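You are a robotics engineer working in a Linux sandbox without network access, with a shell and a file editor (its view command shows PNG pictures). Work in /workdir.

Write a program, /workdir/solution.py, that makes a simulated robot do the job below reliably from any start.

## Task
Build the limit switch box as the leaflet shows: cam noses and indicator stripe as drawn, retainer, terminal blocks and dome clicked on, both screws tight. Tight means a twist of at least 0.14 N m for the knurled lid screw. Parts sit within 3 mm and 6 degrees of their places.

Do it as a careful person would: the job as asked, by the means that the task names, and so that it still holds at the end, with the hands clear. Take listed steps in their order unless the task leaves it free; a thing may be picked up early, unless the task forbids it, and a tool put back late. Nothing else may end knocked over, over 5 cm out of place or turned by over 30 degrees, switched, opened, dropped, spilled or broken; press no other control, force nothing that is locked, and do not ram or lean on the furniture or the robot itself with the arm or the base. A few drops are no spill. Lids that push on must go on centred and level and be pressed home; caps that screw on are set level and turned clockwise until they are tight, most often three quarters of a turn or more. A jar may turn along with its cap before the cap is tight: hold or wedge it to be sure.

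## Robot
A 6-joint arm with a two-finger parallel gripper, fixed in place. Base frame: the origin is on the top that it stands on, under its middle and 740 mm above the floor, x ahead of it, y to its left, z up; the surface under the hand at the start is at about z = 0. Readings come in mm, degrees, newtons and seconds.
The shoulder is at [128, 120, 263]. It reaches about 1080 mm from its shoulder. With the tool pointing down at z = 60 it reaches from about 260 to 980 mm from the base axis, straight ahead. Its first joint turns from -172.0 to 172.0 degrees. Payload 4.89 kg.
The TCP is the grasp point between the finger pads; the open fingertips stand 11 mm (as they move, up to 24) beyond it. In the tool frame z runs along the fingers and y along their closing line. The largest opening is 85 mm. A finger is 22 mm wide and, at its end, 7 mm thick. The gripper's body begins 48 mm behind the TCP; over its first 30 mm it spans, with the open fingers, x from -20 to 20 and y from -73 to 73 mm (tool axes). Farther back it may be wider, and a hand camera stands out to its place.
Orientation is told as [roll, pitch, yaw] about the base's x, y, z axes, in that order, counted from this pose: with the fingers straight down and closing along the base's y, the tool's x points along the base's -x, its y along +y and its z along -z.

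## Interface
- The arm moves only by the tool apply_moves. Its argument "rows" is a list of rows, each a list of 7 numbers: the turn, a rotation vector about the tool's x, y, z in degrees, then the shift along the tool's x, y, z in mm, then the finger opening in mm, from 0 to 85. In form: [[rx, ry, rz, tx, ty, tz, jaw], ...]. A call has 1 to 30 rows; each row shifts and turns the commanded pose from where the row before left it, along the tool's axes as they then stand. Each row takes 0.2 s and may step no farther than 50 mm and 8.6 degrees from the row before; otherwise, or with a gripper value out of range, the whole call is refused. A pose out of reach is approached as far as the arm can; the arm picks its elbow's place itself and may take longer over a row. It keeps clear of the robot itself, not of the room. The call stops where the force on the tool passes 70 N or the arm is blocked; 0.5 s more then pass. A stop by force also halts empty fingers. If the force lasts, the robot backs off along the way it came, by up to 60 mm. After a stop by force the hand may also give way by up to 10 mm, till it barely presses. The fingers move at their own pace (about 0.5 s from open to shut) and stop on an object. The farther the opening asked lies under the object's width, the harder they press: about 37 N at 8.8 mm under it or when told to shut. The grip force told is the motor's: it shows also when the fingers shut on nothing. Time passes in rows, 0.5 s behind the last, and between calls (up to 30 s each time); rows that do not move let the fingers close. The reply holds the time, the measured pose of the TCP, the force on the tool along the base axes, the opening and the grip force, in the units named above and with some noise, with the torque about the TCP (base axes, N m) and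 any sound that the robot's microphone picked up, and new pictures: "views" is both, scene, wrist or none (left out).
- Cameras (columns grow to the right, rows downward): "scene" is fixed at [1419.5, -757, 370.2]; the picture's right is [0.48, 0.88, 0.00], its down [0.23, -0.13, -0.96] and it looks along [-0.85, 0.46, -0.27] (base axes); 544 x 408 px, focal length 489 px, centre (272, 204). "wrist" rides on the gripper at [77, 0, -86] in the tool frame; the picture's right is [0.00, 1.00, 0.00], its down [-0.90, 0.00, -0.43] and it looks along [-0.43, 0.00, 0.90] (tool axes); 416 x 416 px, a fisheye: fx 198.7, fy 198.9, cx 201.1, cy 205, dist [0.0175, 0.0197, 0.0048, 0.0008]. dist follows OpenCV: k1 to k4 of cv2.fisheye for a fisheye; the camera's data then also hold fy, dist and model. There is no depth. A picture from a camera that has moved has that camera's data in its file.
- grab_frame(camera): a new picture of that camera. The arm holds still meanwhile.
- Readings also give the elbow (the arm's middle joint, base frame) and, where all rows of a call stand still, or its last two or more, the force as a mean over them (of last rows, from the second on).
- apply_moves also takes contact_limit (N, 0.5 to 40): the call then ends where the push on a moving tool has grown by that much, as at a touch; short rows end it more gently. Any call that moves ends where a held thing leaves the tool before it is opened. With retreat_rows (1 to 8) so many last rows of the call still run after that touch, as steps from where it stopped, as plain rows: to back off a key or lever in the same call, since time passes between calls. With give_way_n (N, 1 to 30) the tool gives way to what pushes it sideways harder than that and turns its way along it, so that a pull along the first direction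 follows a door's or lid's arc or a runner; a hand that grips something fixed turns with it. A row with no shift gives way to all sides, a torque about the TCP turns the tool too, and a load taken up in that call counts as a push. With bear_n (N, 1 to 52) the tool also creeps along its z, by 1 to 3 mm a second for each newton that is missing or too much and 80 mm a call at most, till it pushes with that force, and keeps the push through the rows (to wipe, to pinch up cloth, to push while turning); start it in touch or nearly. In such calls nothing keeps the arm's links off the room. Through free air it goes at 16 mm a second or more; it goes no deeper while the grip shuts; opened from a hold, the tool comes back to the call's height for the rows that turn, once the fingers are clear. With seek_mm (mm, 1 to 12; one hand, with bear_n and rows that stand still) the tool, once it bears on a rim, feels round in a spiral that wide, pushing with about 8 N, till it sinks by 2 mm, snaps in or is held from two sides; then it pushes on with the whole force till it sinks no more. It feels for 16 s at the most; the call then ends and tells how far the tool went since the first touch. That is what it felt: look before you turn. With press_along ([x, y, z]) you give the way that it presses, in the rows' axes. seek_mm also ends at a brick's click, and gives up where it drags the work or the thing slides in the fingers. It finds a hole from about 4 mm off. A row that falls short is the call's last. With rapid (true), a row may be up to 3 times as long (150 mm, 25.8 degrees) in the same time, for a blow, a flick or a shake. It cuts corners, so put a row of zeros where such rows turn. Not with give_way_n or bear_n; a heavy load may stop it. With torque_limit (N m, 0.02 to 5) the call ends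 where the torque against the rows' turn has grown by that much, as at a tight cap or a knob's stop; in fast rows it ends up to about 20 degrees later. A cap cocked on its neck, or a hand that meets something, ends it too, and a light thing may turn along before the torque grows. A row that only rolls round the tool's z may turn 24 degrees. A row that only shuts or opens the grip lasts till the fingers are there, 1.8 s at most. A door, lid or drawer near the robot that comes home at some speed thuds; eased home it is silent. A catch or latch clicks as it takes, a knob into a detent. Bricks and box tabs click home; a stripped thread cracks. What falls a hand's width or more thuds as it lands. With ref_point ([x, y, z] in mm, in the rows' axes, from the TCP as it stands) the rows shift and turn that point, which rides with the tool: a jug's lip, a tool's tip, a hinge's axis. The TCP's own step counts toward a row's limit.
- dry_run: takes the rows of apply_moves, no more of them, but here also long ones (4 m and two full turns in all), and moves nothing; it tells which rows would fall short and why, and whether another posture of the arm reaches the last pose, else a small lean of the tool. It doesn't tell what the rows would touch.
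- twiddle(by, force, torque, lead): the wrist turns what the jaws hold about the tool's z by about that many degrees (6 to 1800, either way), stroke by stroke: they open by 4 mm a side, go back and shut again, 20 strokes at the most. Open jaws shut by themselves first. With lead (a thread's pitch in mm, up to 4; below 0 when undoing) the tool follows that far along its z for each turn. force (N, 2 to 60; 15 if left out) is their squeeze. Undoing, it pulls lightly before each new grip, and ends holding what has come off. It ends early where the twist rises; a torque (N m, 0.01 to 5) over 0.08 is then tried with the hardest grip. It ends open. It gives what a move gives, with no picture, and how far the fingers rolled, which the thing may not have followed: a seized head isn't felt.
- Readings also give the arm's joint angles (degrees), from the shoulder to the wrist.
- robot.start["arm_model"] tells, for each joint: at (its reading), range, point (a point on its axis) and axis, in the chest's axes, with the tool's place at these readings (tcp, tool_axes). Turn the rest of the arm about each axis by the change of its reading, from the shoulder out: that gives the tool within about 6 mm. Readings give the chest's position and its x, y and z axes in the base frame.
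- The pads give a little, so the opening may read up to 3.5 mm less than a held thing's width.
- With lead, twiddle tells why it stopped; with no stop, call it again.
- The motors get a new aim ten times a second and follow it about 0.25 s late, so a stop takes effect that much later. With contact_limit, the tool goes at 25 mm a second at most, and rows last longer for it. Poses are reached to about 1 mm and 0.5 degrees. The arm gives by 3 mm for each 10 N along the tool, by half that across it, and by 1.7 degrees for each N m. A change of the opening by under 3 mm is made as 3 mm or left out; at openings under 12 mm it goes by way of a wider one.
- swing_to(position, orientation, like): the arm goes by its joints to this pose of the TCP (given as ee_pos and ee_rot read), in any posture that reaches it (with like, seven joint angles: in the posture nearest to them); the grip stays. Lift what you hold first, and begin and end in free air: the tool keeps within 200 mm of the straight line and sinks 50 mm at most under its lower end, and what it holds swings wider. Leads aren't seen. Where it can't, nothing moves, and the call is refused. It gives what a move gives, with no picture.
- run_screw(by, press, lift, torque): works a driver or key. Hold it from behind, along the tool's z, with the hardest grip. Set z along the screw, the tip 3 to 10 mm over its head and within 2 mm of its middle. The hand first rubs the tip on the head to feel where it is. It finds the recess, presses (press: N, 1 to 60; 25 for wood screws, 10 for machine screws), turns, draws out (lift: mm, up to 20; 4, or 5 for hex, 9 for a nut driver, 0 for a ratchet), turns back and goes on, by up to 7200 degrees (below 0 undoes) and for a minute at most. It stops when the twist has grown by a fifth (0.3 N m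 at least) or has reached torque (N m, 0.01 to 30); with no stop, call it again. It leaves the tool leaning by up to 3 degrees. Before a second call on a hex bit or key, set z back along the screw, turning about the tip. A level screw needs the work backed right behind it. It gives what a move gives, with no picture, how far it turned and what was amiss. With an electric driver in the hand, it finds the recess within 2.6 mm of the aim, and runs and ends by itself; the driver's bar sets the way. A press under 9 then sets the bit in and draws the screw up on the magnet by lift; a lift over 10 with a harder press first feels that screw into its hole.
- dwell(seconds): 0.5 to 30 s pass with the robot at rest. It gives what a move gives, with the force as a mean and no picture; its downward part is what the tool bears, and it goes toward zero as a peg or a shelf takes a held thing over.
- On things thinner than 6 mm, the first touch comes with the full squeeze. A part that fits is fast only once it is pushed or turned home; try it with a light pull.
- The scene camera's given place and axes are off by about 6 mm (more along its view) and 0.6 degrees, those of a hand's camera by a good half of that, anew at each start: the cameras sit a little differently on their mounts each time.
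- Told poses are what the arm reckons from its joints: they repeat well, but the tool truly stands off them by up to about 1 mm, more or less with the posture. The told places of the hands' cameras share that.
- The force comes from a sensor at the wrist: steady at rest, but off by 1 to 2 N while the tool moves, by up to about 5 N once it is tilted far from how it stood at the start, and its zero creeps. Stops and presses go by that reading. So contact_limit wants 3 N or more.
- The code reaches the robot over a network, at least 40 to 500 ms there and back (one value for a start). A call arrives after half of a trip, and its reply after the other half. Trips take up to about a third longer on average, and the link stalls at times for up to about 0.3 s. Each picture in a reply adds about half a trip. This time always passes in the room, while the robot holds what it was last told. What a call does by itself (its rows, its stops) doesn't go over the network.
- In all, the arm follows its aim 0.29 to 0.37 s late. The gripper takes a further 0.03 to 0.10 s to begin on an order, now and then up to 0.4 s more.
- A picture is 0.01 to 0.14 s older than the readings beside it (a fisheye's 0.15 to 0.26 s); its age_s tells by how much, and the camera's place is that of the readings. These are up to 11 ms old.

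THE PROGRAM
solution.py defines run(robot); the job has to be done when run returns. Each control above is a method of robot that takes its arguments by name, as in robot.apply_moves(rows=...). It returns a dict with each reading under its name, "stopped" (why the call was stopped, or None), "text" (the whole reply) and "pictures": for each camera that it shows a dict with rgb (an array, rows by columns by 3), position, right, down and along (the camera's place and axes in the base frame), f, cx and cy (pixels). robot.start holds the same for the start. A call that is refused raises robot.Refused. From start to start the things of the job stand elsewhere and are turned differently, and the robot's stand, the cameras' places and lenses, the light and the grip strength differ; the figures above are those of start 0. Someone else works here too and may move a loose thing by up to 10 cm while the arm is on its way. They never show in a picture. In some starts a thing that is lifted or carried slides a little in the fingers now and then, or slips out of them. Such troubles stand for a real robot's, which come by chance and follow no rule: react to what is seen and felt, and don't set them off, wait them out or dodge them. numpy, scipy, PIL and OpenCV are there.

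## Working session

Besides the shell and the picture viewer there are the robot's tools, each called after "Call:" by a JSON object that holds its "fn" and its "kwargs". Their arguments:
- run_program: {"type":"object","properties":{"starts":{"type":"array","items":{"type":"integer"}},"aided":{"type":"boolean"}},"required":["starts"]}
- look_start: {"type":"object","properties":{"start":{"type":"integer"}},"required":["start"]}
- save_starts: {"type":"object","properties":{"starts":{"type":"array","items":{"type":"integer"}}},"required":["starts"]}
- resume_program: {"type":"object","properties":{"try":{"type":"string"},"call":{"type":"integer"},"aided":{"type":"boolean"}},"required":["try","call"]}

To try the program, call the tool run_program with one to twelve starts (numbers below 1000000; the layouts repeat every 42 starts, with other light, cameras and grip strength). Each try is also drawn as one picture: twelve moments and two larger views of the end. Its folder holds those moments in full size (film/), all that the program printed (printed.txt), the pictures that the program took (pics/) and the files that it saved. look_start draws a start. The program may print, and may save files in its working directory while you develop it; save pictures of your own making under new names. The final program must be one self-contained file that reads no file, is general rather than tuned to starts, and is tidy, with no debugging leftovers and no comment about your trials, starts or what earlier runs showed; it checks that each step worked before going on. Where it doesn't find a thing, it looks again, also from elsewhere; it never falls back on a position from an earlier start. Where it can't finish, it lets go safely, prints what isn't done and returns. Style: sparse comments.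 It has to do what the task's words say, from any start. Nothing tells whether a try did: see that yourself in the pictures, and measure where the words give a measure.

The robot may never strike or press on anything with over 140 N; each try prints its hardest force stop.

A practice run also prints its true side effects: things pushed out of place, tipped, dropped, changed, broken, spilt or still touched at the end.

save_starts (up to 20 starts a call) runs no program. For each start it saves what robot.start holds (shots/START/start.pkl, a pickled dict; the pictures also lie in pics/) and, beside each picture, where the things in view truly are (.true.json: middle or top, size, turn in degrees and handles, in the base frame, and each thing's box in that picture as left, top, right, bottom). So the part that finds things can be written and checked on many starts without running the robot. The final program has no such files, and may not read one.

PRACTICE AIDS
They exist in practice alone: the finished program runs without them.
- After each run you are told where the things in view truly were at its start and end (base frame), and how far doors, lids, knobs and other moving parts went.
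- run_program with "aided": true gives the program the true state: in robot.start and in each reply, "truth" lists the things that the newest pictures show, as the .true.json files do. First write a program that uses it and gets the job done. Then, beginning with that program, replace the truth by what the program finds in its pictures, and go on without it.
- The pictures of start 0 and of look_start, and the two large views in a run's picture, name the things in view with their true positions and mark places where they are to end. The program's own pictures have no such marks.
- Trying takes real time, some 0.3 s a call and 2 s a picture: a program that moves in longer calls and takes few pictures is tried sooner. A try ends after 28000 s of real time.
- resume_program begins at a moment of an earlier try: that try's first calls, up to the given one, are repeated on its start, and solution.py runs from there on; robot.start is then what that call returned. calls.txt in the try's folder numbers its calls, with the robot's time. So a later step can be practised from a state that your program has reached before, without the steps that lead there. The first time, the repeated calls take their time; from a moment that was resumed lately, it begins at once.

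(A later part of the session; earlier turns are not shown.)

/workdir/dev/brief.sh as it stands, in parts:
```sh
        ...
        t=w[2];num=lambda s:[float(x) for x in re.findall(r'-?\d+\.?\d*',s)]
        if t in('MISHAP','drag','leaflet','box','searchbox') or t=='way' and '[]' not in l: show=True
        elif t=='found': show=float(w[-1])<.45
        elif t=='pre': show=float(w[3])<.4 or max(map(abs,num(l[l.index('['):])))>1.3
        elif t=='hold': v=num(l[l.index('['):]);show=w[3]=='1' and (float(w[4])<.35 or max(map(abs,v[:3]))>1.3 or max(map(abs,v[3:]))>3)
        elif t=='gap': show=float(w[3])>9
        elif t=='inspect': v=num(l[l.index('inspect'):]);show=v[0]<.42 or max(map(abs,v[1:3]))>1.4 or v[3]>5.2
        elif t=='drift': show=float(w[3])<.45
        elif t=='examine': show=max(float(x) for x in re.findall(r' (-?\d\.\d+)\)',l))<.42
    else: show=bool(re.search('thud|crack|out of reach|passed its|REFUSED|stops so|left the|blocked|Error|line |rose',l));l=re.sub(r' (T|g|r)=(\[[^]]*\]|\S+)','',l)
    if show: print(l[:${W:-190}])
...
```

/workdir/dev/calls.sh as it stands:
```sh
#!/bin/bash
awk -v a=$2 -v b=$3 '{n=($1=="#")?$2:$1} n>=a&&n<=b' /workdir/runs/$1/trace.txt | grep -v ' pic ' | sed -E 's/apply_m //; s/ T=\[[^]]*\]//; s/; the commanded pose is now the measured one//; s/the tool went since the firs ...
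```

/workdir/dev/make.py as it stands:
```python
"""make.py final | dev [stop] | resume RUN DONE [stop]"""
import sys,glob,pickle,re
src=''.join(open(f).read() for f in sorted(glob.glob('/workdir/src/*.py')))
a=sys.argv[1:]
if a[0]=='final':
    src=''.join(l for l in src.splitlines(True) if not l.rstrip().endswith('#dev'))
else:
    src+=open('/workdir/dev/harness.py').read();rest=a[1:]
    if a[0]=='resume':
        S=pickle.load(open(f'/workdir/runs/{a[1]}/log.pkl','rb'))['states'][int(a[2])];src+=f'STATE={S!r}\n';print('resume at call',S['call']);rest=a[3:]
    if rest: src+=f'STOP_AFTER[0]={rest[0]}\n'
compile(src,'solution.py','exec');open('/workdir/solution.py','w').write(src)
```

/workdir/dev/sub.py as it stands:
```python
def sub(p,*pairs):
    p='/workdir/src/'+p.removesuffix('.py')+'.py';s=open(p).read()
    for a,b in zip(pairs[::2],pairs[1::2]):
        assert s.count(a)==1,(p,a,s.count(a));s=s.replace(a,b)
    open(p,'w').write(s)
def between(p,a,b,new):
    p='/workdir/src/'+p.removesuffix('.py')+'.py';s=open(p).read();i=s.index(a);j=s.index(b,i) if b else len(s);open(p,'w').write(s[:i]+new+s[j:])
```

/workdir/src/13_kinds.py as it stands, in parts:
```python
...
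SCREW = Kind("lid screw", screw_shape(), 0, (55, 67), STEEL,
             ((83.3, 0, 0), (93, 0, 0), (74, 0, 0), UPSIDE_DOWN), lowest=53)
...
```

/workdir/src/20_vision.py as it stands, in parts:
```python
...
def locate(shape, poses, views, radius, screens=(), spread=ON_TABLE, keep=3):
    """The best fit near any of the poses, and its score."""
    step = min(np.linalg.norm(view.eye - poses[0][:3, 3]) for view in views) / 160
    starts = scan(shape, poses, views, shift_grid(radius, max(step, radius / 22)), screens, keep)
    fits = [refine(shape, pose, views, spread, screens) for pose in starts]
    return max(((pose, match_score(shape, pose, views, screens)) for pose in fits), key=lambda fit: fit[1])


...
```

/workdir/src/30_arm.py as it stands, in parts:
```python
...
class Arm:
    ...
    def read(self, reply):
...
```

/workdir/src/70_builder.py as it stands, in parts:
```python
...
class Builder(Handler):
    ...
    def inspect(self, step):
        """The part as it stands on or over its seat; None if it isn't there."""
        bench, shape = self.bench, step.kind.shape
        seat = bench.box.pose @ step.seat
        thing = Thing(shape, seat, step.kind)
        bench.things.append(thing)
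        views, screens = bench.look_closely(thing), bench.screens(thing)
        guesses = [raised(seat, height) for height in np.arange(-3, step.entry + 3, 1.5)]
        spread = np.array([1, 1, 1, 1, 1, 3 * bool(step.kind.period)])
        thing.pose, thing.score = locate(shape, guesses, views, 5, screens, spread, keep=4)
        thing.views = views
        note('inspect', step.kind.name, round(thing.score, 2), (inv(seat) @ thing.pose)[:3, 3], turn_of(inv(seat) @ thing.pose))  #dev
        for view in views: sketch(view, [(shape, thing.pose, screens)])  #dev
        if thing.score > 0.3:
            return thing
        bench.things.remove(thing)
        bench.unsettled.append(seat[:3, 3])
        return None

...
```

```bash
cd /workdir; grep '^#' runs/024_start75/trace.txt | cut -c1-130; dev/calls.sh 024_start75 483 491 | cut -c1-150
```

```text
# 481 examine [ 660. -340.   12.] {shaft:(0.48 0.48), insulato:(0.43 0.33), grey ter:(0.3 0.3), lid scre:(0.64 0.64), dome:(0.24 0
# 481 found lid screw [ 654.6 -302.6    2. ] 5 83 0.64
# 481 staging 300 0 0 28
# 483 pre 0.77 0.64 [-1.1  0.5 -0.5]
# 486 closed 12 13.1 50.8
# 495 examine [ 588.2 -497.9    9.5] {lid scre:(0.6 0.6)}
# 495 found lid screw [ 599.1 -465.5    2.8] -19 83 0.6
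# 495 fitting 60 48 -35 31
# 497 pre 0.56 0.6 [-0.2 -0.6 -0.2]
# 500 closed 17.2 17.2 51.3
# 501 hold 1 0.56 [-0.1 -0.4 -0.1] [ 0.2 -0.  -0.1]
# 504 hold 1 0.64 [-0.  -0.2  0. ] [ 0.  -0.  -0.8]
# 504 hold 29 0.69 [-2.1 -0.2  1.5] [-0.  -2.2 -0.5]
# 504 drift 0.61 [-0.   0.3  0.6] 0.05
# 506 gap 4.6 [-0.1  0. ]
# 507 press 8.0 4.5 False
# 514 inspect lid screw 0.55 [1.2 1.  3.2] [ 0.4 -0.7 -0. ]
# 524 inspect lid screw 0.61 [ 1.1  0.7 -0.4] [ 0.4 -0.5 -0. ]
# 524 CHECKPOINT 14 t 1236.5 real 187 cpu 20
# 528 examine [ 706.2 -343.8   12. ] {shaft:(0.31 0.31), insulato:(0.34 0.32), grey ter:(0.25 0.25), lid scre:(0.61 0.61), dome:(0
# 528 found lid screw [ 725.7 -374.9   -0.6] -152 81 0.61
# 528 staging 231 0 0 31
# 530 pre 0.63 0.61 [-0.8 -0.3  0. ]
# 533 closed 17.2 17.2 50.5
# 542 examine [ 583.5 -511.5    5.1] {lid scre:(0.51 0.51)}
# 542 found lid screw [ 567.1 -541.7    2.3] 151 83 0.51
# 542 fitting 62 40 -43 31
# 544 pre 0.65 0.51 [ 0.2  0.  -0.2]
# 547 closed 17.2 17.2 50.1
# 548 hold 1 0.55 [ 0.2 -0.3  0.2] [ 0.2 -0.  -0.2]
# 551 hold 1 0.55 [-0.2  1.  -0. ] [0. 0. 1.]
# 551 hold 29 0.64 [ 9.5 -0.1 -9.4] [ 0.1 11.4 -0.6]
# 551 drift 0.56 [ 0.6 -0.1  0.9] 0.0
# 553 gap 3.5 [-0.3 -0.2]
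# 554 press 8.0 3.4 False
# 562 inspect lid screw 0.63 [-0.9  0.1  3.2] [0.4 0.9 0. ]
# 573 inspect lid screw 0.6 [-0.7  0.3 -0.1] [0.5 0.9 0. ]
# 573 CHECKPOINT 15 t 1460.5 real 364 cpu 39
# 483 pre 0.77 0.64 [-1.1  0.5 -0.5]
484 {n:4,j:28} t=1035.6 p=[658.9,-362.2,66.1] r=[-0.2,0.2,-175.4] F=[-0.59,-0.5,0.5] o=28.1 g=0.0 
485 {contact_limit:6,n:8,j:28} t=1037.9 p=[659.1,-362.2,37.7] r=[-0.2,0.2,-175.4] F=[-0.53,-0.49,-0.03] o=28.1 g=0.1 
486 {n:3,j:0} t=1039.5 p=[659.1,-362.3,37.9] r=[-0.2,0.2,-175.4] F=[-0.66,-0.55,0.25] o=13.1 g=50.8 
# 486 closed 12 13.1 50.8
487 {n:5,j:0} t=1041.3 p=[659.1,-362.3,67.7] r=[-0.2,0.2,-175.4] F=[-0.75,-0.23,-0.23] o=13.1 g=51.2 
488 {n:9,j:0} t=1044.0 p=[579.4,-523.7,67.5] r=[-0.2,-0.2,160.3] F=[-0.39,-0.57,-0.38] o=13.1 g=50.3 
489 {contact_limit:4,n:7,j:0} t=1046.2 p=[579.1,-523.8,37.4] r=[-0.2,-0.2,160.3] F=[-0.6,-0.2,0.7] o=13.1 g=51.4 stopped in row 7: touch
490 {n:3,j:23} t=1047.8 p=[579.1,-523.6,37.4] r=[-0.2,-0.2,159.9] F=[-0.51,-0.06,0.24] o=22.8 g=0.2 
491 {n:5,j:23} t=1049.6 p=[579.2,-523.7,82.6] r=[-0.2,-0.2,159.9] F=[-0.59,-0.54,0.13] o=22.8 g=0.0 
```

```bash
cd /workdir && python3 dev/slides.py $(ls runs | grep 023_ | grep -v 62) 2>&1 | cut -c1-220; cat src/40_find.py | sed -n '/^GROUND_CELL/,$p'
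```

```text
start52 569 knurled lid screw [ 1.1  1.3 -0.8] tilt 1 hold 1 0.47 [-0.1 0.3 -0. ] [-0. 0. 0.2] | hold 29 0.51 [-0.9 0.1 0.3] [-0. -0.9 0.1]
start52 645 grey terminal block [ 30.4 165.3 121.2] tilt 0 hold 1 0.39 [-0.1 -0. -0. ] [-0. -0. 0.1] | hold 29 0.44 [-0.5 0. -0. ] [-0. -1.5 -0.3]
start57 518 knurled lid screw [-0.1  0.3  0.5] tilt 8 hold 1 0.29 [-0.1 -5.6 0. ] [-0. -0. -7.3] | hold 29 0.48 [-16.1 -1.8 9.3] [ -0.5 -15.4 -3.8] | MISHAP the lid screw has slid in the fingers
start57 606 microswitch [140.3  66.5 102.1] tilt 0 hold 1 0.41 [-0.1 0. -0. ] [ 0. -0. -0.] | hold 29 0.43 [-0.5 0.1 -0. ] [-0. -0.9 -0.3]
start64 604 knurled lid screw [-183.3 -282.5  121.8] tilt 0 hold 1 0.36 [-0.1 -0.1 -0. ] [ 0. -0. 0.] | hold 29 0.41 [-0.7 -0. -0. ] [ 0. -1.2 0.1]
start72 681 grey terminal block [ 50.4 128.9 121.5] tilt 0 hold 1 0.4 [-0.1 0. -0. ] [ 0. -0. -0.] | hold 29 0.43 [-0.5 0. -0. ] [ 0. -0.9 0. ]
start76 709 knurled lid screw [135.9  81.9 121.1] tilt 0 hold 1 0.45 [-0.1 -0. -0. ] [ 0. -0. 0.] | hold 29 0.47 [-0.5 -0. -0. ] [ 0. -1.1 -0.1]
start83 243 microswitch [-0.4  1.   3.4] tilt 1 hold 1 0.17 [ 0.1 -0.1 0. ] [-0. -0. 0.3] | hold 29 0.37 [ 3.2 -0.4 0. ] [0. 0.4 0.4] | MISHAP the microswitch has slid in the fingers
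start83 260 microswitch [ 0.1 -0.   4.3] tilt 1 hold 1 0.16 [-0. -0.2 0. ] [-0. -0. 0.6] | hold 29 0.35 [ 3.2 -0.3 0. ] [ 0. -0.2 -0.5] | MISHAP the microswitch has slid in the fingers
023_start83 698 clear dome unseen
start88 177 red cam [-0.  -0.1  2.5] tilt 1 hold 1 0.5 [ 0.1 -0. 0. ] [0. 0. 0.3] | hold 29 0.52 [ 0.2 -0.1 0. ] [0. 0.7 0.5]
start88 223 cam shaft [ 1.5 -0.7 66.7] tilt 4 hold 1 0.52 [-0.1 -0.1 -0. ] [-0. -0. 0.] | hold 29 0.54 [-0.2 -0. -0. ] [-0. -0.8 0. ]
start88 397 blue terminal block [ 1.  -0.1  2.3] tilt 0 hold 1 0.2 [-0. 0.2 -0. ] [ 0. -0. 0.1] | hold 29 0.29 [-5.2 0. 0. ] [ 0. 1. -0.1]
start88 608 knurled lid screw [ 0.3 -1.2  0.6] tilt 1 hold 1 0.53 [0.1 0.5 0. ] [-0. -0. 0.9] | hold 29 0.66 [ 4.9 0.2 -2.2] [-0. 3.7 0.7] | MISHAP the lid screw has slid in the fingers
start91 279 switch insulator [-0.4  1.6  0.2] tilt 0 hold 1 0.67 [ 0. -0. 0.] [ 0. -0. -0.2] | hold 29 0.67 [ 0. -0. 0.] [-0. -0.1 -0.1]
start91 377 blue terminal block [-0.2  1.7 -0.3] tilt 0 hold 1 0.33 [ 0.1 -0. 0. ] [ 0. -0. -0.6] | hold 29 0.33 [-5.8 0.3 0. ] [0. 0.3 0.8]
start91 473 grey terminal block [-0.4 -1.3  0.3] tilt 0 hold 1 0.44 [-0.1 0.2 -0. ] [-0. 0. 0.2] | hold 29 0.3 [-10.1 0.2 0. ] [ 0. 0.7 -0.1]
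start91 576 knurled lid screw [ 0.7 -1.6 -0.5] tilt 1 hold 1 0.7 [-0.1 1.5 -0. ] [-0. -0. 2.4] | hold 29 0.72 [-0.7 0.1 0.3] [-0. -0.8 0.1]
start91 640 knurled lid screw [  80.3 -160.2  121.5] tilt 0 hold 1 0.37 [-0. -0.2 -0. ] [-0. -0. -0.] | hold 29 0.39 [-0.5 -0.1 -0. ] [-0. -1. -0.1]
start97 120 red cam [ 0.6 -0.2  2.4] tilt 0 hold 1 0.42 [ 0. -0.1 0. ] [0. 0. 0.5] | hold 29 0.46 [ 0.1 -0.2 0. ] [0. 0.6 1.7]
GROUND_CELL = 2.5
GROUND = np.dstack(np.meshgrid(np.arange(-100, 1200, GROUND_CELL), np.arange(-1100, 900, GROUND_CELL), 6.0))


def sight(eye, points):
    """How well a camera shows these places on the table: 1 when straight down from 400 mm."""
    distance = np.linalg.norm(eye - points, axis=-1)
    steep = (eye[2] - points[..., 2]) / distance
    return np.minimum((steep * 400 / distance) ** 2, 1.5) * (steep > 0.5)


def from_above(views, images, things):
    """The mean of the views' images at each place of the table, and how well that place was seen."""
    total, seen = 0, np.zeros(GROUND.shape[:2])
    for view, image in zip(views, images):
        pixels = view.project(GROUND)
        weight = sight(view.eye, GROUND) * (sample(open_view(view, things).astype(np.float32), pixels) > 0.99)
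        total = total + sample(image.astype(np.float32), pixels).reshape(*weight.shape, -1) * weight[..., None]
        seen += weight
    return total / (seen[..., None] + 0.01), seen


def patches(mask):
    count, labels = cv2.connectedComponents(mask.astype(np.uint8))
    return [labels == label for label in range(1, count)]


def pale_patches(views, tint, things):
    """The poses of large, pale, oblong patches, with x along their length."""
    pale = from_above(views, [paleness(view, tint) for view in views], things)[0][..., 0]
    found = []
    for patch in patches(cv2.morphologyEx((pale > 0.4).astype(np.uint8), cv2.MORPH_OPEN, np.ones((7, 7)))):
        middle, size, angle = cv2.minAreaRect(GROUND[patch][:, :2].astype(np.float32))
        rim = pale[(widened(patch.astype(np.uint8), 12) > 0) & ~patch]
        if 100 < max(size) < 230 and 22 < min(size) < 150 and (rim < -0.5).mean() > 0.15:
            found.append(flat(*middle, 0, angle + 90 * (size[1] > size[0])))
    return found


def contrast(view, tint, things):
    """Per pixel: the tones less those of the surroundings, how far they stand out, and whether that is the table."""
    size = int(8000 / view.eye[2]) * 2 + 1
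    shown = open_view(view, things)[..., None].astype(np.float32)
    spread = cv2.blur(np.dstack([view.rgb * shown, shown]), (2 * size,) * 2)
    filled = np.where(shown > 0, view.rgb, spread[..., :3] / (spread[..., 3:] + 1e-4))
    ground = tones(cv2.medianBlur(filled.astype(np.uint8), size).astype(np.float32))
    difference = tones(view.smooth) - ground
    light, green, blue = np.moveaxis(difference, -1, 0)
    size = np.linalg.norm([np.maximum(2.5 * light, -light), 6 * green, 6 * blue], axis=0)
    # Shadows and the fixture's plate are darker than the table, and as blue or a little bluer.
    size[(light < -0.15) & (np.abs(green - 0.03) < 0.09) & (np.abs(blue - 0.1) < 0.13)] = 0
    return np.dstack([difference, np.minimum(size, 1), blueness(ground, tint)])


def small_spots(views, tint, things):
    """The outline and colour of each small thing on the table, and how well each place was seen."""
    image, seen = from_above(views, [contrast(view, tint, things) for view in views], things)
    found = []
    for patch in patches(cv2.morphologyEx((image[..., 3] > 0.62).astype(np.uint8), cv2.MORPH_OPEN, np.ones((3, 3)))):
        if 18 < patch.sum() < 1200 and image[patch, 4].mean() > 0.5:
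            outline, difference = hull(GROUND[patch][:, :2]), image[patch, :3]
            size = np.linalg.norm(difference, axis=1)
            colour = difference[size > np.percentile(size, 60)].mean(0)
            if np.ptp(outline, axis=0).max() < 170 and (np.linalg.norm(colour[1:]) > 0.18 or colour[0] < -0.5):
                found.append((outline, colour))
    return found, seen


def colour_of(shape, pose, views):
    """The tones of a thing in close pictures, less those of the table around it."""
    differences = []
    for view in views:
        mask = view.silhouette(shape, pose).astype(np.uint8)
        within = (cv2.erode(mask, np.ones((3, 3))) > 0) & view.clear
        around = (widened(mask, 28) > widened(mask, 14)) & view.clear
        if within.any() and around.any():
            colours = tones(view.smooth)
            ground = colours[around]
            ground = np.median(ground[ground[:, 2] >= np.median(ground[:, 2])], axis=0)
            differences.append(np.median(colours[within], axis=0) - ground)
    return np.mean(differences, axis=0) if differences else np.zeros(3)


FREE = np.array([2, 2, 3, 5, 5, 5])


def best_lie(kind, place, radius, views, screens):
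    """How a part of this kind would lie near this place to look like the pictures, and how well it would."""
    fits = []
    for rank, turn in enumerate(kind.rests):
        poses = [frame(place) @ pose for pose in kind.resting(turn)]
        pose, score = locate(kind.shape, poses, views, radius, screens, keep=4)
        fits.append((pose, score - 0.03 * (rank > 0)))
    pose, score = max(fits, key=lambda fit: fit[1])
    # It may lie askew on something else.
    askew = refine(kind.shape, pose, views, FREE, screens, reaches=(5, 4, 3, 2, 1.5))
    askew_score = match_score(kind.shape, askew, views, screens) - (0.02 if kind is SCREW else 0.12)
    return (askew, askew_score) if askew_score > score else (pose, score)
```

```bash
cd /workdir && python3 - <<'E'
exec(open('dev/sub.py').read())
sub('70_builder','''        thing.views = views
''','''        if thing.score < 0.3 and step.kind is SCREW:
            thing.pose, thing.score = locate(shape, guesses[:8], views, 14, screens, spread * [1, 1, 1, 4, 4, 1], keep=4)
        thing.views = views
''')
E
python3 dev/make.py dev; sed -i 's/show=bool(re.search(.thud|crack|/show=bool(re.search('"'"'leant|thud|crack|/; s/|line |rose/|line /; s/show=float(w\[3\])>9/show=float(w[3])>34/' dev/brief.sh; sed -i "s/elif t=='inspect'/elif t=='XX'/" /dev/null; sed -i "s/if t in('MISHAP','drag','leaflet','box','searchbox') or t=='way' and '\[\]' not in l: show=True/if t in('MISHAP','drag'): show=True/; s/float(w\[4\])<.35/float(w[4])<.2/" dev/brief.sh; dev/brief.sh 023_start88
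```

```text
# 213 inspect spacer 0.54 [-2.3 -1.1  1.3] [-0.5 -0.7  0. ]
# 225 gap 59.7 [-0.1  0.1]
# 228 gap 59.0 [-0.8  0.6]
# 549 hold 1 0.55 [ 0.3  0.8 -0.1] [-3.5 -0.  -3.2]
# 608 MISHAP the lid screw has slid in the fingerssed: couldn't edit /dev/null: not a regular file
```

Call:
{"fn": "run_program", "kwargs": {"starts": [104,139,45,48,50,51,53,54,56,58,59,60], "aided": true}}

```text
start 104: the program ran to its end; ended at 1872 s after 719 calls; force stops 0; side effects: none; picture: runs/025_start104/film.png
truly, at the start (base frame, mm): shaft bush middle [813.0, -451.0, 9.0], turned 9.0 degrees; cam shaft middle [665.0, -205.0, 51.0], turned 0.0 degrees; red cam middle [558.0, -124.0, 5.0], turned 89.0 degrees; cam spacer middle [698.0, -303.0, 5.0], turned 75.0 degrees; green cam middle [840.0, -405.0, 5.0], turned 166.0 degrees; microswitch middle [511.0, -433.0, 5.0], turned -130.0 degrees; microswitch middle [187.0, -446.0, 5.0], turned 152.0 degrees; switch box lid middle [257.0, -278.0, 30.0], turned 31.0 degrees; indicator drum middle [704.0, -72.0, 8.0], turned 158.0 degrees; switch retainer middle [117.0, -372.0, 6.0], turned 3.0 degrees; grey terminal block middle [642.0, -504.0, 8.0], turned -178.0 degrees; blue terminal block middle [486.0, -510.0, 8.0], turned -108.0 degrees; yellow terminal block middle [842.0, -257.0, 8.0], turned 92.0 degrees; knurled lid screw middle [787.0, -306.0, 6.0], turned -161.0 degrees; knurled lid screw middle [842.0, -544.0, 6.0], turned 82.0 degrees; clear dome middle [322.0, -445.0, 13.0], turned -150.0 degrees
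truly, at the end (base frame, mm): switch box lid middle [500.0, -320.0, 64.0], turned 0.0 degrees; indicator drum middle [500.0, -320.0, 101.0], turned -180.0 degrees; knurled lid screw middle [428.0, -320.0, 59.0], turned 115.0 degrees; knurled lid screw middle [572.0, -320.0, 59.0], turned 83.0 degrees; clear dome middle [500.0, -320.0, 102.0], turned -134.0 degrees; limit switch box leaflet middle [453.0, 19.0, 133.0], turned -5.0 degrees
The limit switch box is built.
calls 719 pics 204 real 1734 cpu 177 done 17 mishaps 0

start 139: the program ran to its end; ended at 1680 s after 648 calls; force stops 0; side effects: none; picture: runs/025_start139/film.png
truly, at the start (base frame, mm): shaft bush middle [816.0, -195.0, 9.0], turned -87.0 degrees; cam shaft middle [785.0, -226.0, 51.0], turned -45.0 degrees; red cam middle [905.0, -201.0, 5.0], turned 99.0 degrees; cam spacer middle [467.0, -227.0, 5.0], turned 44.0 degrees; green cam middle [727.0, -93.0, 5.0], turned -84.0 degrees; microswitch middle [420.0, -282.0, 5.0], turned 85.0 degrees; microswitch middle [518.0, 78.0, 5.0], turned 70.0 degrees; switch insulator middle [398.0, -81.0, 4.0], turned 172.0 degrees; switch box lid middle [426.0, 198.0, 30.0], turned 172.0 degrees; indicator drum middle [684.0, -355.0, 8.0], turned 33.0 degrees; switch retainer middle [283.0, 0.0, 6.0], turned -52.0 degrees; grey terminal block middle [850.0, -361.0, 8.0], turned 10.0 degrees; blue terminal block middle [763.0, -384.0, 8.0], turned 119.0 degrees; yellow terminal block middle [858.0, -526.0, 8.0], turned 119.0 degrees; knurled lid screw middle [597.0, -440.0, 6.0], turned -80.0 degrees; knurled lid screw middle [607.0, -300.0, 6.0], turned -7.0 degrees
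truly, at the end (base frame, mm): switch box lid middle [587.0, -191.0, 64.0], turned 135.0 degrees; indicator drum middle [587.0, -191.0, 101.0], turned -45.0 degrees; knurled lid screw middle [638.0, -242.0, 59.0], turned 161.0 degrees; knurled lid screw middle [536.0, -140.0, 59.0], turned 131.0 degrees; clear dome middle [587.0, -191.0, 102.0], turned 35.0 degrees; limit switch box leaflet middle [763.0, 83.0, 133.0], turned -46.0 degrees
The limit switch box is built.
calls 648 pics 183 real 1589 cpu 175 done 17 mishaps 2

start 45: the program ran to its end; ended at 1803 s after 668 calls; force stops 0; side effects: none; picture: runs/025_start45/film.png
truly, at the start (base frame, mm): shaft bush middle [818.0, -322.0, 9.0], turned -66.0 degrees; cam shaft middle [665.0, -205.0, 51.0], turned 0.0 degrees; red cam middle [793.0, -441.0, 5.0], turned 77.0 degrees; cam spacer middle [516.0, -213.0, 5.0], turned -95.0 degrees; green cam middle [599.0, -208.0, 5.0], turned 53.0 degrees; microswitch middle [432.0, -596.0, 5.0], turned -94.0 degrees; microswitch middle [391.0, -181.0, 5.0], turned 160.0 degrees; switch insulator middle [289.0, -236.0, 4.0], turned -147.0 degrees; switch box lid middle [259.0, -324.0, 30.0], turned 0.0 degrees; indicator drum middle [721.0, -342.0, 8.0], turned -21.0 degrees; switch retainer middle [186.0, -431.0, 6.0], turned 27.0 degrees; grey terminal block middle [628.0, -334.0, 8.0], turned -88.0 degrees; blue terminal block middle [825.0, -226.0, 8.0], turned 104.0 degrees; yellow terminal block middle [787.0, -129.0, 8.0], turned 9.0 degrees; knurled lid screw middle [482.0, -137.0, 6.0], turned -8.0 degrees; knurled lid screw middle [485.0, -445.0, 6.0], turned -149.0 degrees
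truly, at the end (base frame, mm): switch box lid middle [500.0, -320.0, 64.0], turned 0.0 degrees; indicator drum middle [500.0, -320.0, 101.0], turned 0.0 degrees; knurled lid screw middle [572.0, -320.0, 59.0], turned 101.0 degrees; knurled lid screw middle [428.0, -320.0, 59.0], turned 119.0 degrees; clear dome middle [500.0, -320.0, 102.0], turned -122.0 degrees; limit switch box leaflet middle [593.0, 12.0, 133.0], turned 3.0 degrees
The limit switch box is built.
calls 668 pics 190 real 1709 cpu 179 done 17 mishaps 2

start 48: the program ran to its end; ended at 1893 s after 726 calls; force stops 0; side effects: none; picture: runs/025_start48/film.png
truly, at the start (base frame, mm): shaft bush middle [868.0, -92.0, 9.0], turned 165.0 degrees; cam shaft middle [715.0, -205.0, 51.0], turned 0.0 degrees; red cam middle [705.0, -422.0, 5.0], turned -99.0 degrees; cam spacer middle [641.0, -145.0, 5.0], turned 9.0 degrees; green cam middle [728.0, -369.0, 5.0], turned -161.0 degrees; microswitch middle [98.0, -365.0, 5.0], turned -173.0 degrees; microswitch middle [324.0, -511.0, 5.0], turned 128.0 degrees; switch insulator middle [636.0, -542.0, 4.0], turned 41.0 degrees; switch box lid middle [343.0, -321.0, 30.0], turned -25.0 degrees; indicator drum middle [915.0, -131.0, 8.0], turned 1.0 degrees; switch retainer middle [187.0, -265.0, 6.0], turned 36.0 degrees; grey terminal block middle [782.0, -406.0, 8.0], turned 6.0 degrees; blue terminal block middle [685.0, -307.0, 8.0], turned 110.0 degrees; yellow terminal block middle [932.0, -302.0, 8.0], turned -114.0 degrees; knurled lid screw middle [827.0, -260.0, 6.0], turned 3.0 degrees; knurled lid screw middle [579.0, -153.0, 6.0], turned -50.0 degrees
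truly, at the end (base frame, mm): switch box lid middle [550.0, -320.0, 64.0], turned 0.0 degrees; indicator drum middle [551.0, -320.0, 101.0], turned 0.0 degrees; knurled lid screw middle [478.0, -320.0, 59.0], turned 116.0 degrees; knurled lid screw middle [622.0, -320.0, 59.0], turned -139.0 degrees; clear dome middle [550.0, -320.0, 102.0], turned 7.0 degrees; limit switch box leaflet middle [499.0, 13.0, 133.0], turned -1.0 degrees
The limit switch box is built.
calls 726 pics 209 real 1771 cpu 197 done 17 mishaps 0

start 50: the program ran to its end; ended at 1932 s after 737 calls; force stops 0; side effects: none; picture: runs/025_start50/film.png
truly, at the start (base frame, mm): shaft bush middle [575.0, -398.0, 9.0], turned -55.0 degrees; cam shaft middle [615.0, -205.0, 51.0], turned 0.0 degrees; red cam middle [669.0, -328.0, 5.0], turned 68.0 degrees; cam spacer middle [606.0, -330.0, 5.0], turned -69.0 degrees; green cam middle [517.0, -524.0, 5.0], turned 28.0 degrees; microswitch middle [423.0, -208.0, 5.0], turned -145.0 degrees; microswitch middle [418.0, -466.0, 5.0], turned 123.0 degrees; switch insulator middle [275.0, -444.0, 4.0], turned -79.0 degrees; switch box lid middle [243.0, -222.0, 30.0], turned 98.0 degrees; indicator drum middle [491.0, -416.0, 8.0], turned 61.0 degrees; switch retainer middle [62.0, -330.0, 6.0], turned -34.0 degrees; grey terminal block middle [805.0, -544.0, 8.0], turned 70.0 degrees; blue terminal block middle [776.0, -351.0, 8.0], turned 144.0 degrees; yellow terminal block middle [640.0, -465.0, 8.0], turned 142.0 degrees; knurled lid screw middle [513.0, -190.0, 6.0], turned 19.0 degrees; knurled lid screw middle [448.0, -229.0, 7.0], turned -56.0 degrees
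truly, at the end (base frame, mm): switch box lid middle [450.0, -320.0, 64.0], turned 180.0 degrees; indicator drum middle [450.0, -320.0, 101.0], turned -180.0 degrees; knurled lid screw middle [378.0, -320.0, 59.0], turned 113.0 degrees; knurled lid screw middle [522.0, -320.0, 59.0], turned 176.0 degrees; clear dome middle [450.0, -320.0, 102.0], turned -53.0 degrees; limit switch box leaflet middle [584.0, -13.0, 133.0], turned -2.0 degrees
The limit switch box is built.
calls 737 pics 234 real 1771 cpu 203 done 17 mishaps 1

start 51: the program ran to its end; ended at 1818 s after 725 calls; force stops 0; side effects: none; picture: runs/025_start51/film.png
truly, at the start (base frame, mm): shaft bush middle [750.0, 366.0, 9.0], turned -163.0 degrees; cam shaft middle [615.0, 255.0, 51.0], turned 45.0 degrees; red cam middle [820.0, 294.0, 5.0], turned 2.0 degrees; cam spacer middle [954.0, 124.0, 5.0], turned 1.0 degrees; green cam middle [714.0, 52.0, 5.0], turned -118.0 degrees; microswitch middle [451.0, -30.0, 5.0], turned -129.0 degrees; microswitch middle [224.0, -297.0, 5.0], turned 110.0 degrees; switch insulator middle [614.0, -119.0, 4.0], turned 76.0 degrees; switch box lid middle [478.0, 127.0, 30.0], turned 33.0 degrees; indicator drum middle [746.0, 452.0, 8.0], turned 15.0 degrees; switch retainer middle [376.0, -257.0, 6.0], turned 65.0 degrees; grey terminal block middle [897.0, 22.0, 8.0], turned -13.0 degrees; blue terminal block middle [850.0, 111.0, 8.0], turned -155.0 degrees; yellow terminal block middle [676.0, 389.0, 8.0], turned -96.0 degrees; knurled lid screw middle [823.0, 55.0, 6.0], turned 167.0 degrees; knurled lid screw middle [752.0, 155.0, 6.0], turned -25.0 degrees
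truly, at the end (base frame, mm): switch box lid middle [580.0, 57.0, 64.0], turned 45.0 degrees; indicator drum middle [580.0, 57.0, 101.0], turned 45.0 degrees; knurled lid screw middle [631.0, 107.0, 59.0], turned 130.0 degrees; knurled lid screw middle [529.0, 6.0, 59.0], turned 159.0 degrees; clear dome middle [580.0, 57.0, 102.0], turned 72.0 degrees; limit switch box leaflet middle [422.0, 371.0, 133.0], turned 51.0 degrees
The limit switch box is built.
calls 725 pics 205 real 1798 cpu 200 done 17 mishaps 3

start 53: the program ran to its end; ended at 1807 s after 701 calls; force stops 0; side effects: none; picture: runs/025_start53/film.png
truly, at the start (base frame, mm): shaft bush middle [601.0, -264.0, 9.0], turned -150.0 degrees; cam shaft middle [565.0, -205.0, 51.0], turned 0.0 degrees; red cam middle [768.0, -167.0, 5.0], turned 89.0 degrees; cam spacer middle [547.0, -304.0, 5.0], turned -10.0 degrees; green cam middle [715.0, -575.0, 5.0], turned -159.0 degrees; microswitch middle [539.0, -490.0, 5.0], turned -54.0 degrees; microswitch middle [350.0, -436.0, 5.0], turned -162.0 degrees; switch insulator middle [31.0, -455.0, 4.0], turned 123.0 degrees; switch box lid middle [201.0, -440.0, 30.0], turned -78.0 degrees; indicator drum middle [878.0, -287.0, 8.0], turned 134.0 degrees; switch retainer middle [52.0, -340.0, 6.0], turned -18.0 degrees; grey terminal block middle [491.0, -414.0, 8.0], turned -177.0 degrees; blue terminal block middle [484.0, -160.0, 8.0], turned 167.0 degrees; yellow terminal block middle [645.0, -348.0, 8.0], turned -88.0 degrees; knurled lid screw middle [423.0, -171.0, 6.0], turned -69.0 degrees; knurled lid screw middle [555.0, -407.0, 6.0], turned -143.0 degrees
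truly, at the end (base frame, mm): switch box lid middle [400.0, -320.0, 64.0], turned 0.0 degrees; indicator drum middle [400.0, -321.0, 101.0], turned -178.0 degrees; knurled lid screw middle [328.0, -320.0, 59.0], turned 84.0 degrees; knurled lid screw middle [472.0, -320.0, 59.0], turned 84.0 degrees; clear dome middle [400.0, -320.0, 102.0], turned 155.0 degrees; limit switch box leaflet middle [470.0, 7.0, 133.0], turned -3.0 degrees
The limit switch box is built.
calls 701 pics 199 real 1721 cpu 180 done 17 mishaps 1

start 54: the program ran to its end; ended at 1961 s after 735 calls; force stops 0; side effects: none; picture: runs/025_start54/film.png
truly, at the start (base frame, mm): shaft bush middle [480.0, -513.0, 9.0], turned 4.0 degrees; cam shaft middle [665.0, -255.0, 51.0], turned 0.0 degrees; red cam middle [590.0, -216.0, 5.0], turned 35.0 degrees; cam spacer middle [659.0, -345.0, 5.0], turned -60.0 degrees; green cam middle [894.0, -379.0, 5.0], turned -17.0 degrees; microswitch middle [355.0, -436.0, 5.0], turned -159.0 degrees; microswitch middle [112.0, -276.0, 5.0], turned 74.0 degrees; switch insulator middle [144.0, -435.0, 4.0], turned 100.0 degrees; switch box lid middle [121.0, -537.0, 30.0], turned 17.0 degrees; indicator drum middle [848.0, -457.0, 8.0], turned 172.0 degrees; switch retainer middle [137.0, -364.0, 6.0], turned 37.0 degrees; grey terminal block middle [939.0, -565.0, 8.0], turned -87.0 degrees; blue terminal block middle [834.0, -140.0, 8.0], turned 174.0 degrees; yellow terminal block middle [830.0, -321.0, 8.0], turned -23.0 degrees; knurled lid screw middle [382.0, -243.0, 6.0], turned -24.0 degrees; knurled lid screw middle [584.0, -494.0, 6.0], turned -57.0 degrees
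truly, at the end (base frame, mm): switch box lid middle [500.0, -370.0, 64.0], turned 0.0 degrees; indicator drum middle [500.0, -370.0, 101.0], turned -180.0 degrees; knurled lid screw middle [572.0, -370.0, 59.0], turned 84.0 degrees; knurled lid screw middle [428.0, -370.0, 59.0], turned 114.0 degrees; clear dome middle [500.0, -370.0, 102.0], turned -144.0 degrees; limit switch box leaflet middle [486.0, -33.0, 133.0], turned 0.0 degrees
The limit switch box is built.
calls 735 pics 208 real 1796 cpu 191 done 17 mishaps 1

start 56: the program ran to its end; ended at 35 s after 15 calls; force stops 0; side effects: none; picture: runs/025_start56/film.png
truly, at the start (base frame, mm): shaft bush middle [525.0, -421.0, 9.0], turned -53.0 degrees; cam shaft middle [715.0, -155.0, 51.0], turned 0.0 degrees; red cam middle [943.0, -313.0, 5.0], turned -141.0 degrees; cam spacer middle [920.0, -220.0, 5.0], turned -78.0 degrees; green cam middle [707.0, -506.0, 5.0], turned -48.0 degrees; microswitch middle [734.0, -280.0, 5.0], turned 111.0 degrees; microswitch middle [420.0, -586.0, 5.0], turned 172.0 degrees; switch insulator middle [432.0, -333.0, 4.0], turned -1.0 degrees; switch box lid middle [296.0, -281.0, 30.0], turned 4.0 degrees; indicator drum middle [822.0, -315.0, 8.0], turned 102.0 degrees; switch retainer middle [188.0, -266.0, 6.0], turned 14.0 degrees; grey terminal block middle [498.0, -368.0, 8.0], turned 166.0 degrees; blue terminal block middle [730.0, -357.0, 8.0], turned -101.0 degrees; yellow terminal block middle [752.0, -100.0, 8.0], turned 41.0 degrees; knurled lid screw middle [787.0, 22.0, 6.0], turned 31.0 degrees; knurled lid screw middle [558.0, -488.0, 6.0], turned -135.0 degrees
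truly, at the end (base frame, mm): shaft bush middle [525.0, -421.0, 9.0], turned -53.0 degrees; cam shaft middle [715.0, -155.0, 51.0], turned 0.0 degrees; red cam middle [943.0, -313.0, 5.0], turned -141.0 degrees; cam spacer middle [920.0, -220.0, 5.0], turned -78.0 degrees; green cam middle [707.0, -506.0, 5.0], turned -48.0 degrees; microswitch middle [734.0, -280.0, 5.0], turned 111.0 degrees; microswitch middle [420.0, -586.0, 5.0], turned 172.0 degrees; switch insulator middle [432.0, -333.0, 4.0], turned -1.0 degrees; switch box lid middle [296.0, -281.0, 30.0], turned 4.0 degrees; indicator drum middle [822.0, -315.0, 8.0], turned 102.0 degrees; switch retainer middle [188.0, -266.0, 6.0], turned 14.0 degrees; grey terminal block middle [498.0, -368.0, 8.0], turned 166.0 degrees; blue terminal block middle [730.0, -357.0, 8.0], turned -101.0 degrees; yellow terminal block middle [752.0, -100.0, 8.0], turned 41.0 degrees; knurled lid screw middle [787.0, 22.0, 6.0], turned 31.0 degrees; knurled lid screw middle [558.0, -488.0, 6.0], turned -135.0 degrees
Trouble: the leaflet was not found.
Not fitted: bush, shaft, red cam, spacer, green cam, microswitch, insulator, microswitch, retainer, blue terminal block, yellow terminal block, grey terminal block, lid, lid screw, lid screw, indicator drum, dome
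calls 15 pics 6 real 27 cpu 3 done None mishaps 0

start 58: the program ran to its end; ended at 964 s after 418 calls; force stops 0; side effects: none; picture: runs/025_start58/film.png
truly, at the start (base frame, mm): shaft bush middle [342.0, -836.0, 9.0], turned -59.0 degrees; cam shaft middle [445.0, -665.0, 51.0], turned -90.0 degrees; red cam middle [197.0, -520.0, 5.0], turned 117.0 degrees; cam spacer middle [197.0, -755.0, 5.0], turned -155.0 degrees; green cam middle [136.0, -732.0, 5.0], turned 175.0 degrees; microswitch middle [213.0, -54.0, 5.0], turned 176.0 degrees; microswitch middle [345.0, -215.0, 5.0], turned -23.0 degrees; switch insulator middle [313.0, -347.0, 4.0], turned -90.0 degrees; switch box lid middle [133.0, -414.0, 30.0], turned 177.0 degrees; indicator drum middle [522.0, -723.0, 8.0], turned -12.0 degrees; switch retainer middle [229.0, -259.0, 6.0], turned -127.0 degrees; grey terminal block middle [279.0, -812.0, 8.0], turned -61.0 degrees; blue terminal block middle [282.0, -672.0, 8.0], turned -148.0 degrees; yellow terminal block middle [141.0, -657.0, 8.0], turned 127.0 degrees; knurled lid screw middle [539.0, -863.0, 6.0], turned -33.0 degrees; knurled lid screw middle [350.0, -917.0, 6.0], turned 108.0 degrees
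truly, at the end (base frame, mm): shaft bush middle [330.0, -500.0, 27.0], turned -73.0 degrees; cam shaft middle [330.0, -500.0, 58.0], turned -90.0 degrees; red cam middle [330.0, -497.0, 41.0], turned -90.0 degrees; cam spacer middle [330.0, -501.0, 50.0], turned -145.0 degrees; green cam middle [327.0, -500.0, 59.0], turned -90.0 degrees; microswitch middle [206.0, -729.0, 5.0], turned -101.0 degrees; switch insulator middle [313.0, -347.0, 4.0], turned -90.0 degrees; switch box lid middle [133.0, -414.0, 30.0], turned 177.0 degrees; indicator drum middle [522.0, -723.0, 8.0], turned -12.0 degrees; switch retainer middle [229.0, -259.0, 6.0], turned -127.0 degrees; grey terminal block middle [279.0, -812.0, 8.0], turned -61.0 degrees; blue terminal block middle [282.0, -672.0, 8.0], turned -148.0 degrees; yellow terminal block middle [141.0, -657.0, 8.0], turned 127.0 degrees; knurled lid screw middle [539.0, -863.0, 6.0], turned -33.0 degrees; knurled lid screw middle [350.0, -917.0, 6.0], turned 108.0 degrees; clear dome middle [452.0, -270.0, 13.0], turned -171.0 degrees
Trouble: the microswitch can't be brought into a pose in which it can be taken.
Not fitted: microswitch, insulator, microswitch, retainer, blue terminal block, yellow terminal block, grey terminal block, lid, lid screw, lid screw, indicator drum, dome
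calls 418 pics 115 real 869 cpu 110 done 5 mishaps 3

start 59: the program ran to its end; ended at 2084 s after 790 calls; force stops 0; side effects: none; picture: runs/025_start59/film.png
truly, at the start (base frame, mm): shaft bush middle [566.0, -573.0, 9.0], turned 132.0 degrees; cam shaft middle [715.0, -255.0, 51.0], turned 0.0 degrees; red cam middle [680.0, -370.0, 5.0], turned -25.0 degrees; cam spacer middle [853.0, -386.0, 5.0], turned 73.0 degrees; green cam middle [935.0, -287.0, 5.0], turned -42.0 degrees; microswitch middle [316.0, -482.0, 5.0], turned -45.0 degrees; microswitch middle [605.0, -488.0, 5.0], turned -27.0 degrees; switch insulator middle [187.0, -507.0, 4.0], turned 146.0 degrees; switch box lid middle [231.0, -303.0, 30.0], turned 159.0 degrees; indicator drum middle [762.0, -394.0, 8.0], turned 76.0 degrees; switch retainer middle [204.0, -560.0, 6.0], turned -21.0 degrees; grey terminal block middle [693.0, -507.0, 8.0], turned -163.0 degrees; blue terminal block middle [466.0, -246.0, 8.0], turned -29.0 degrees; yellow terminal block middle [747.0, -146.0, 8.0], turned 180.0 degrees; knurled lid screw middle [592.0, -237.0, 6.0], turned 28.0 degrees; knurled lid screw middle [799.0, -548.0, 6.0], turned -15.0 degrees
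truly, at the end (base frame, mm): switch box lid middle [550.0, -370.0, 64.0], turned 180.0 degrees; indicator drum middle [551.0, -370.0, 101.0], turned 0.0 degrees; knurled lid screw middle [478.0, -370.0, 59.0], turned 113.0 degrees; knurled lid screw middle [622.0, -370.0, 59.0], turned 35.0 degrees; clear dome middle [550.0, -370.0, 102.0], turned -98.0 degrees; limit switch box leaflet middle [473.0, -70.0, 133.0], turned 5.0 degrees
The limit switch box is built.
calls 790 pics 228 real 1864 cpu 203 done 17 mishaps 3

start 60: the program ran to its end; ended at 2037 s after 801 calls; force stops 0; side effects: none; picture: runs/025_start60/film.png
truly, at the start (base frame, mm): shaft bush middle [752.0, -374.0, 9.0], turned 94.0 degrees; cam shaft middle [715.0, -205.0, 51.0], turned 0.0 degrees; red cam middle [626.0, -501.0, 5.0], turned -133.0 degrees; cam spacer middle [699.0, -310.0, 5.0], turned -81.0 degrees; green cam middle [698.0, -140.0, 5.0], turned -79.0 degrees; microswitch middle [81.0, -346.0, 5.0], turned -92.0 degrees; microswitch middle [409.0, -273.0, 5.0], turned -164.0 degrees; switch insulator middle [556.0, -184.0, 4.0], turned 162.0 degrees; switch box lid middle [199.0, -226.0, 30.0], turned -175.0 degrees; indicator drum middle [837.0, -487.0, 8.0], turned 78.0 degrees; switch retainer middle [155.0, -357.0, 6.0], turned -37.0 degrees; grey terminal block middle [625.0, -445.0, 8.0], turned 92.0 degrees; blue terminal block middle [462.0, -466.0, 8.0], turned 29.0 degrees; yellow terminal block middle [920.0, -313.0, 8.0], turned 133.0 degrees; knurled lid screw middle [877.0, -127.0, 6.0], turned 26.0 degrees; knurled lid screw middle [971.0, -144.0, 6.0], turned -82.0 degrees
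truly, at the end (base frame, mm): switch box lid middle [550.0, -320.0, 64.0], turned 180.0 degrees; indicator drum middle [550.0, -320.0, 101.0], turned 0.0 degrees; knurled lid screw middle [622.0, -320.0, 59.0], turned 86.0 degrees; knurled lid screw middle [478.0, -320.0, 59.0], turned 116.0 degrees; clear dome middle [550.0, -320.0, 102.0], turned -61.0 degrees; limit switch box leaflet middle [552.0, 13.0, 133.0], turned 1.0 degrees
The limit switch box is built.
calls 801 pics 230 real 1994 cpu 217 done 17 mishaps 6
```

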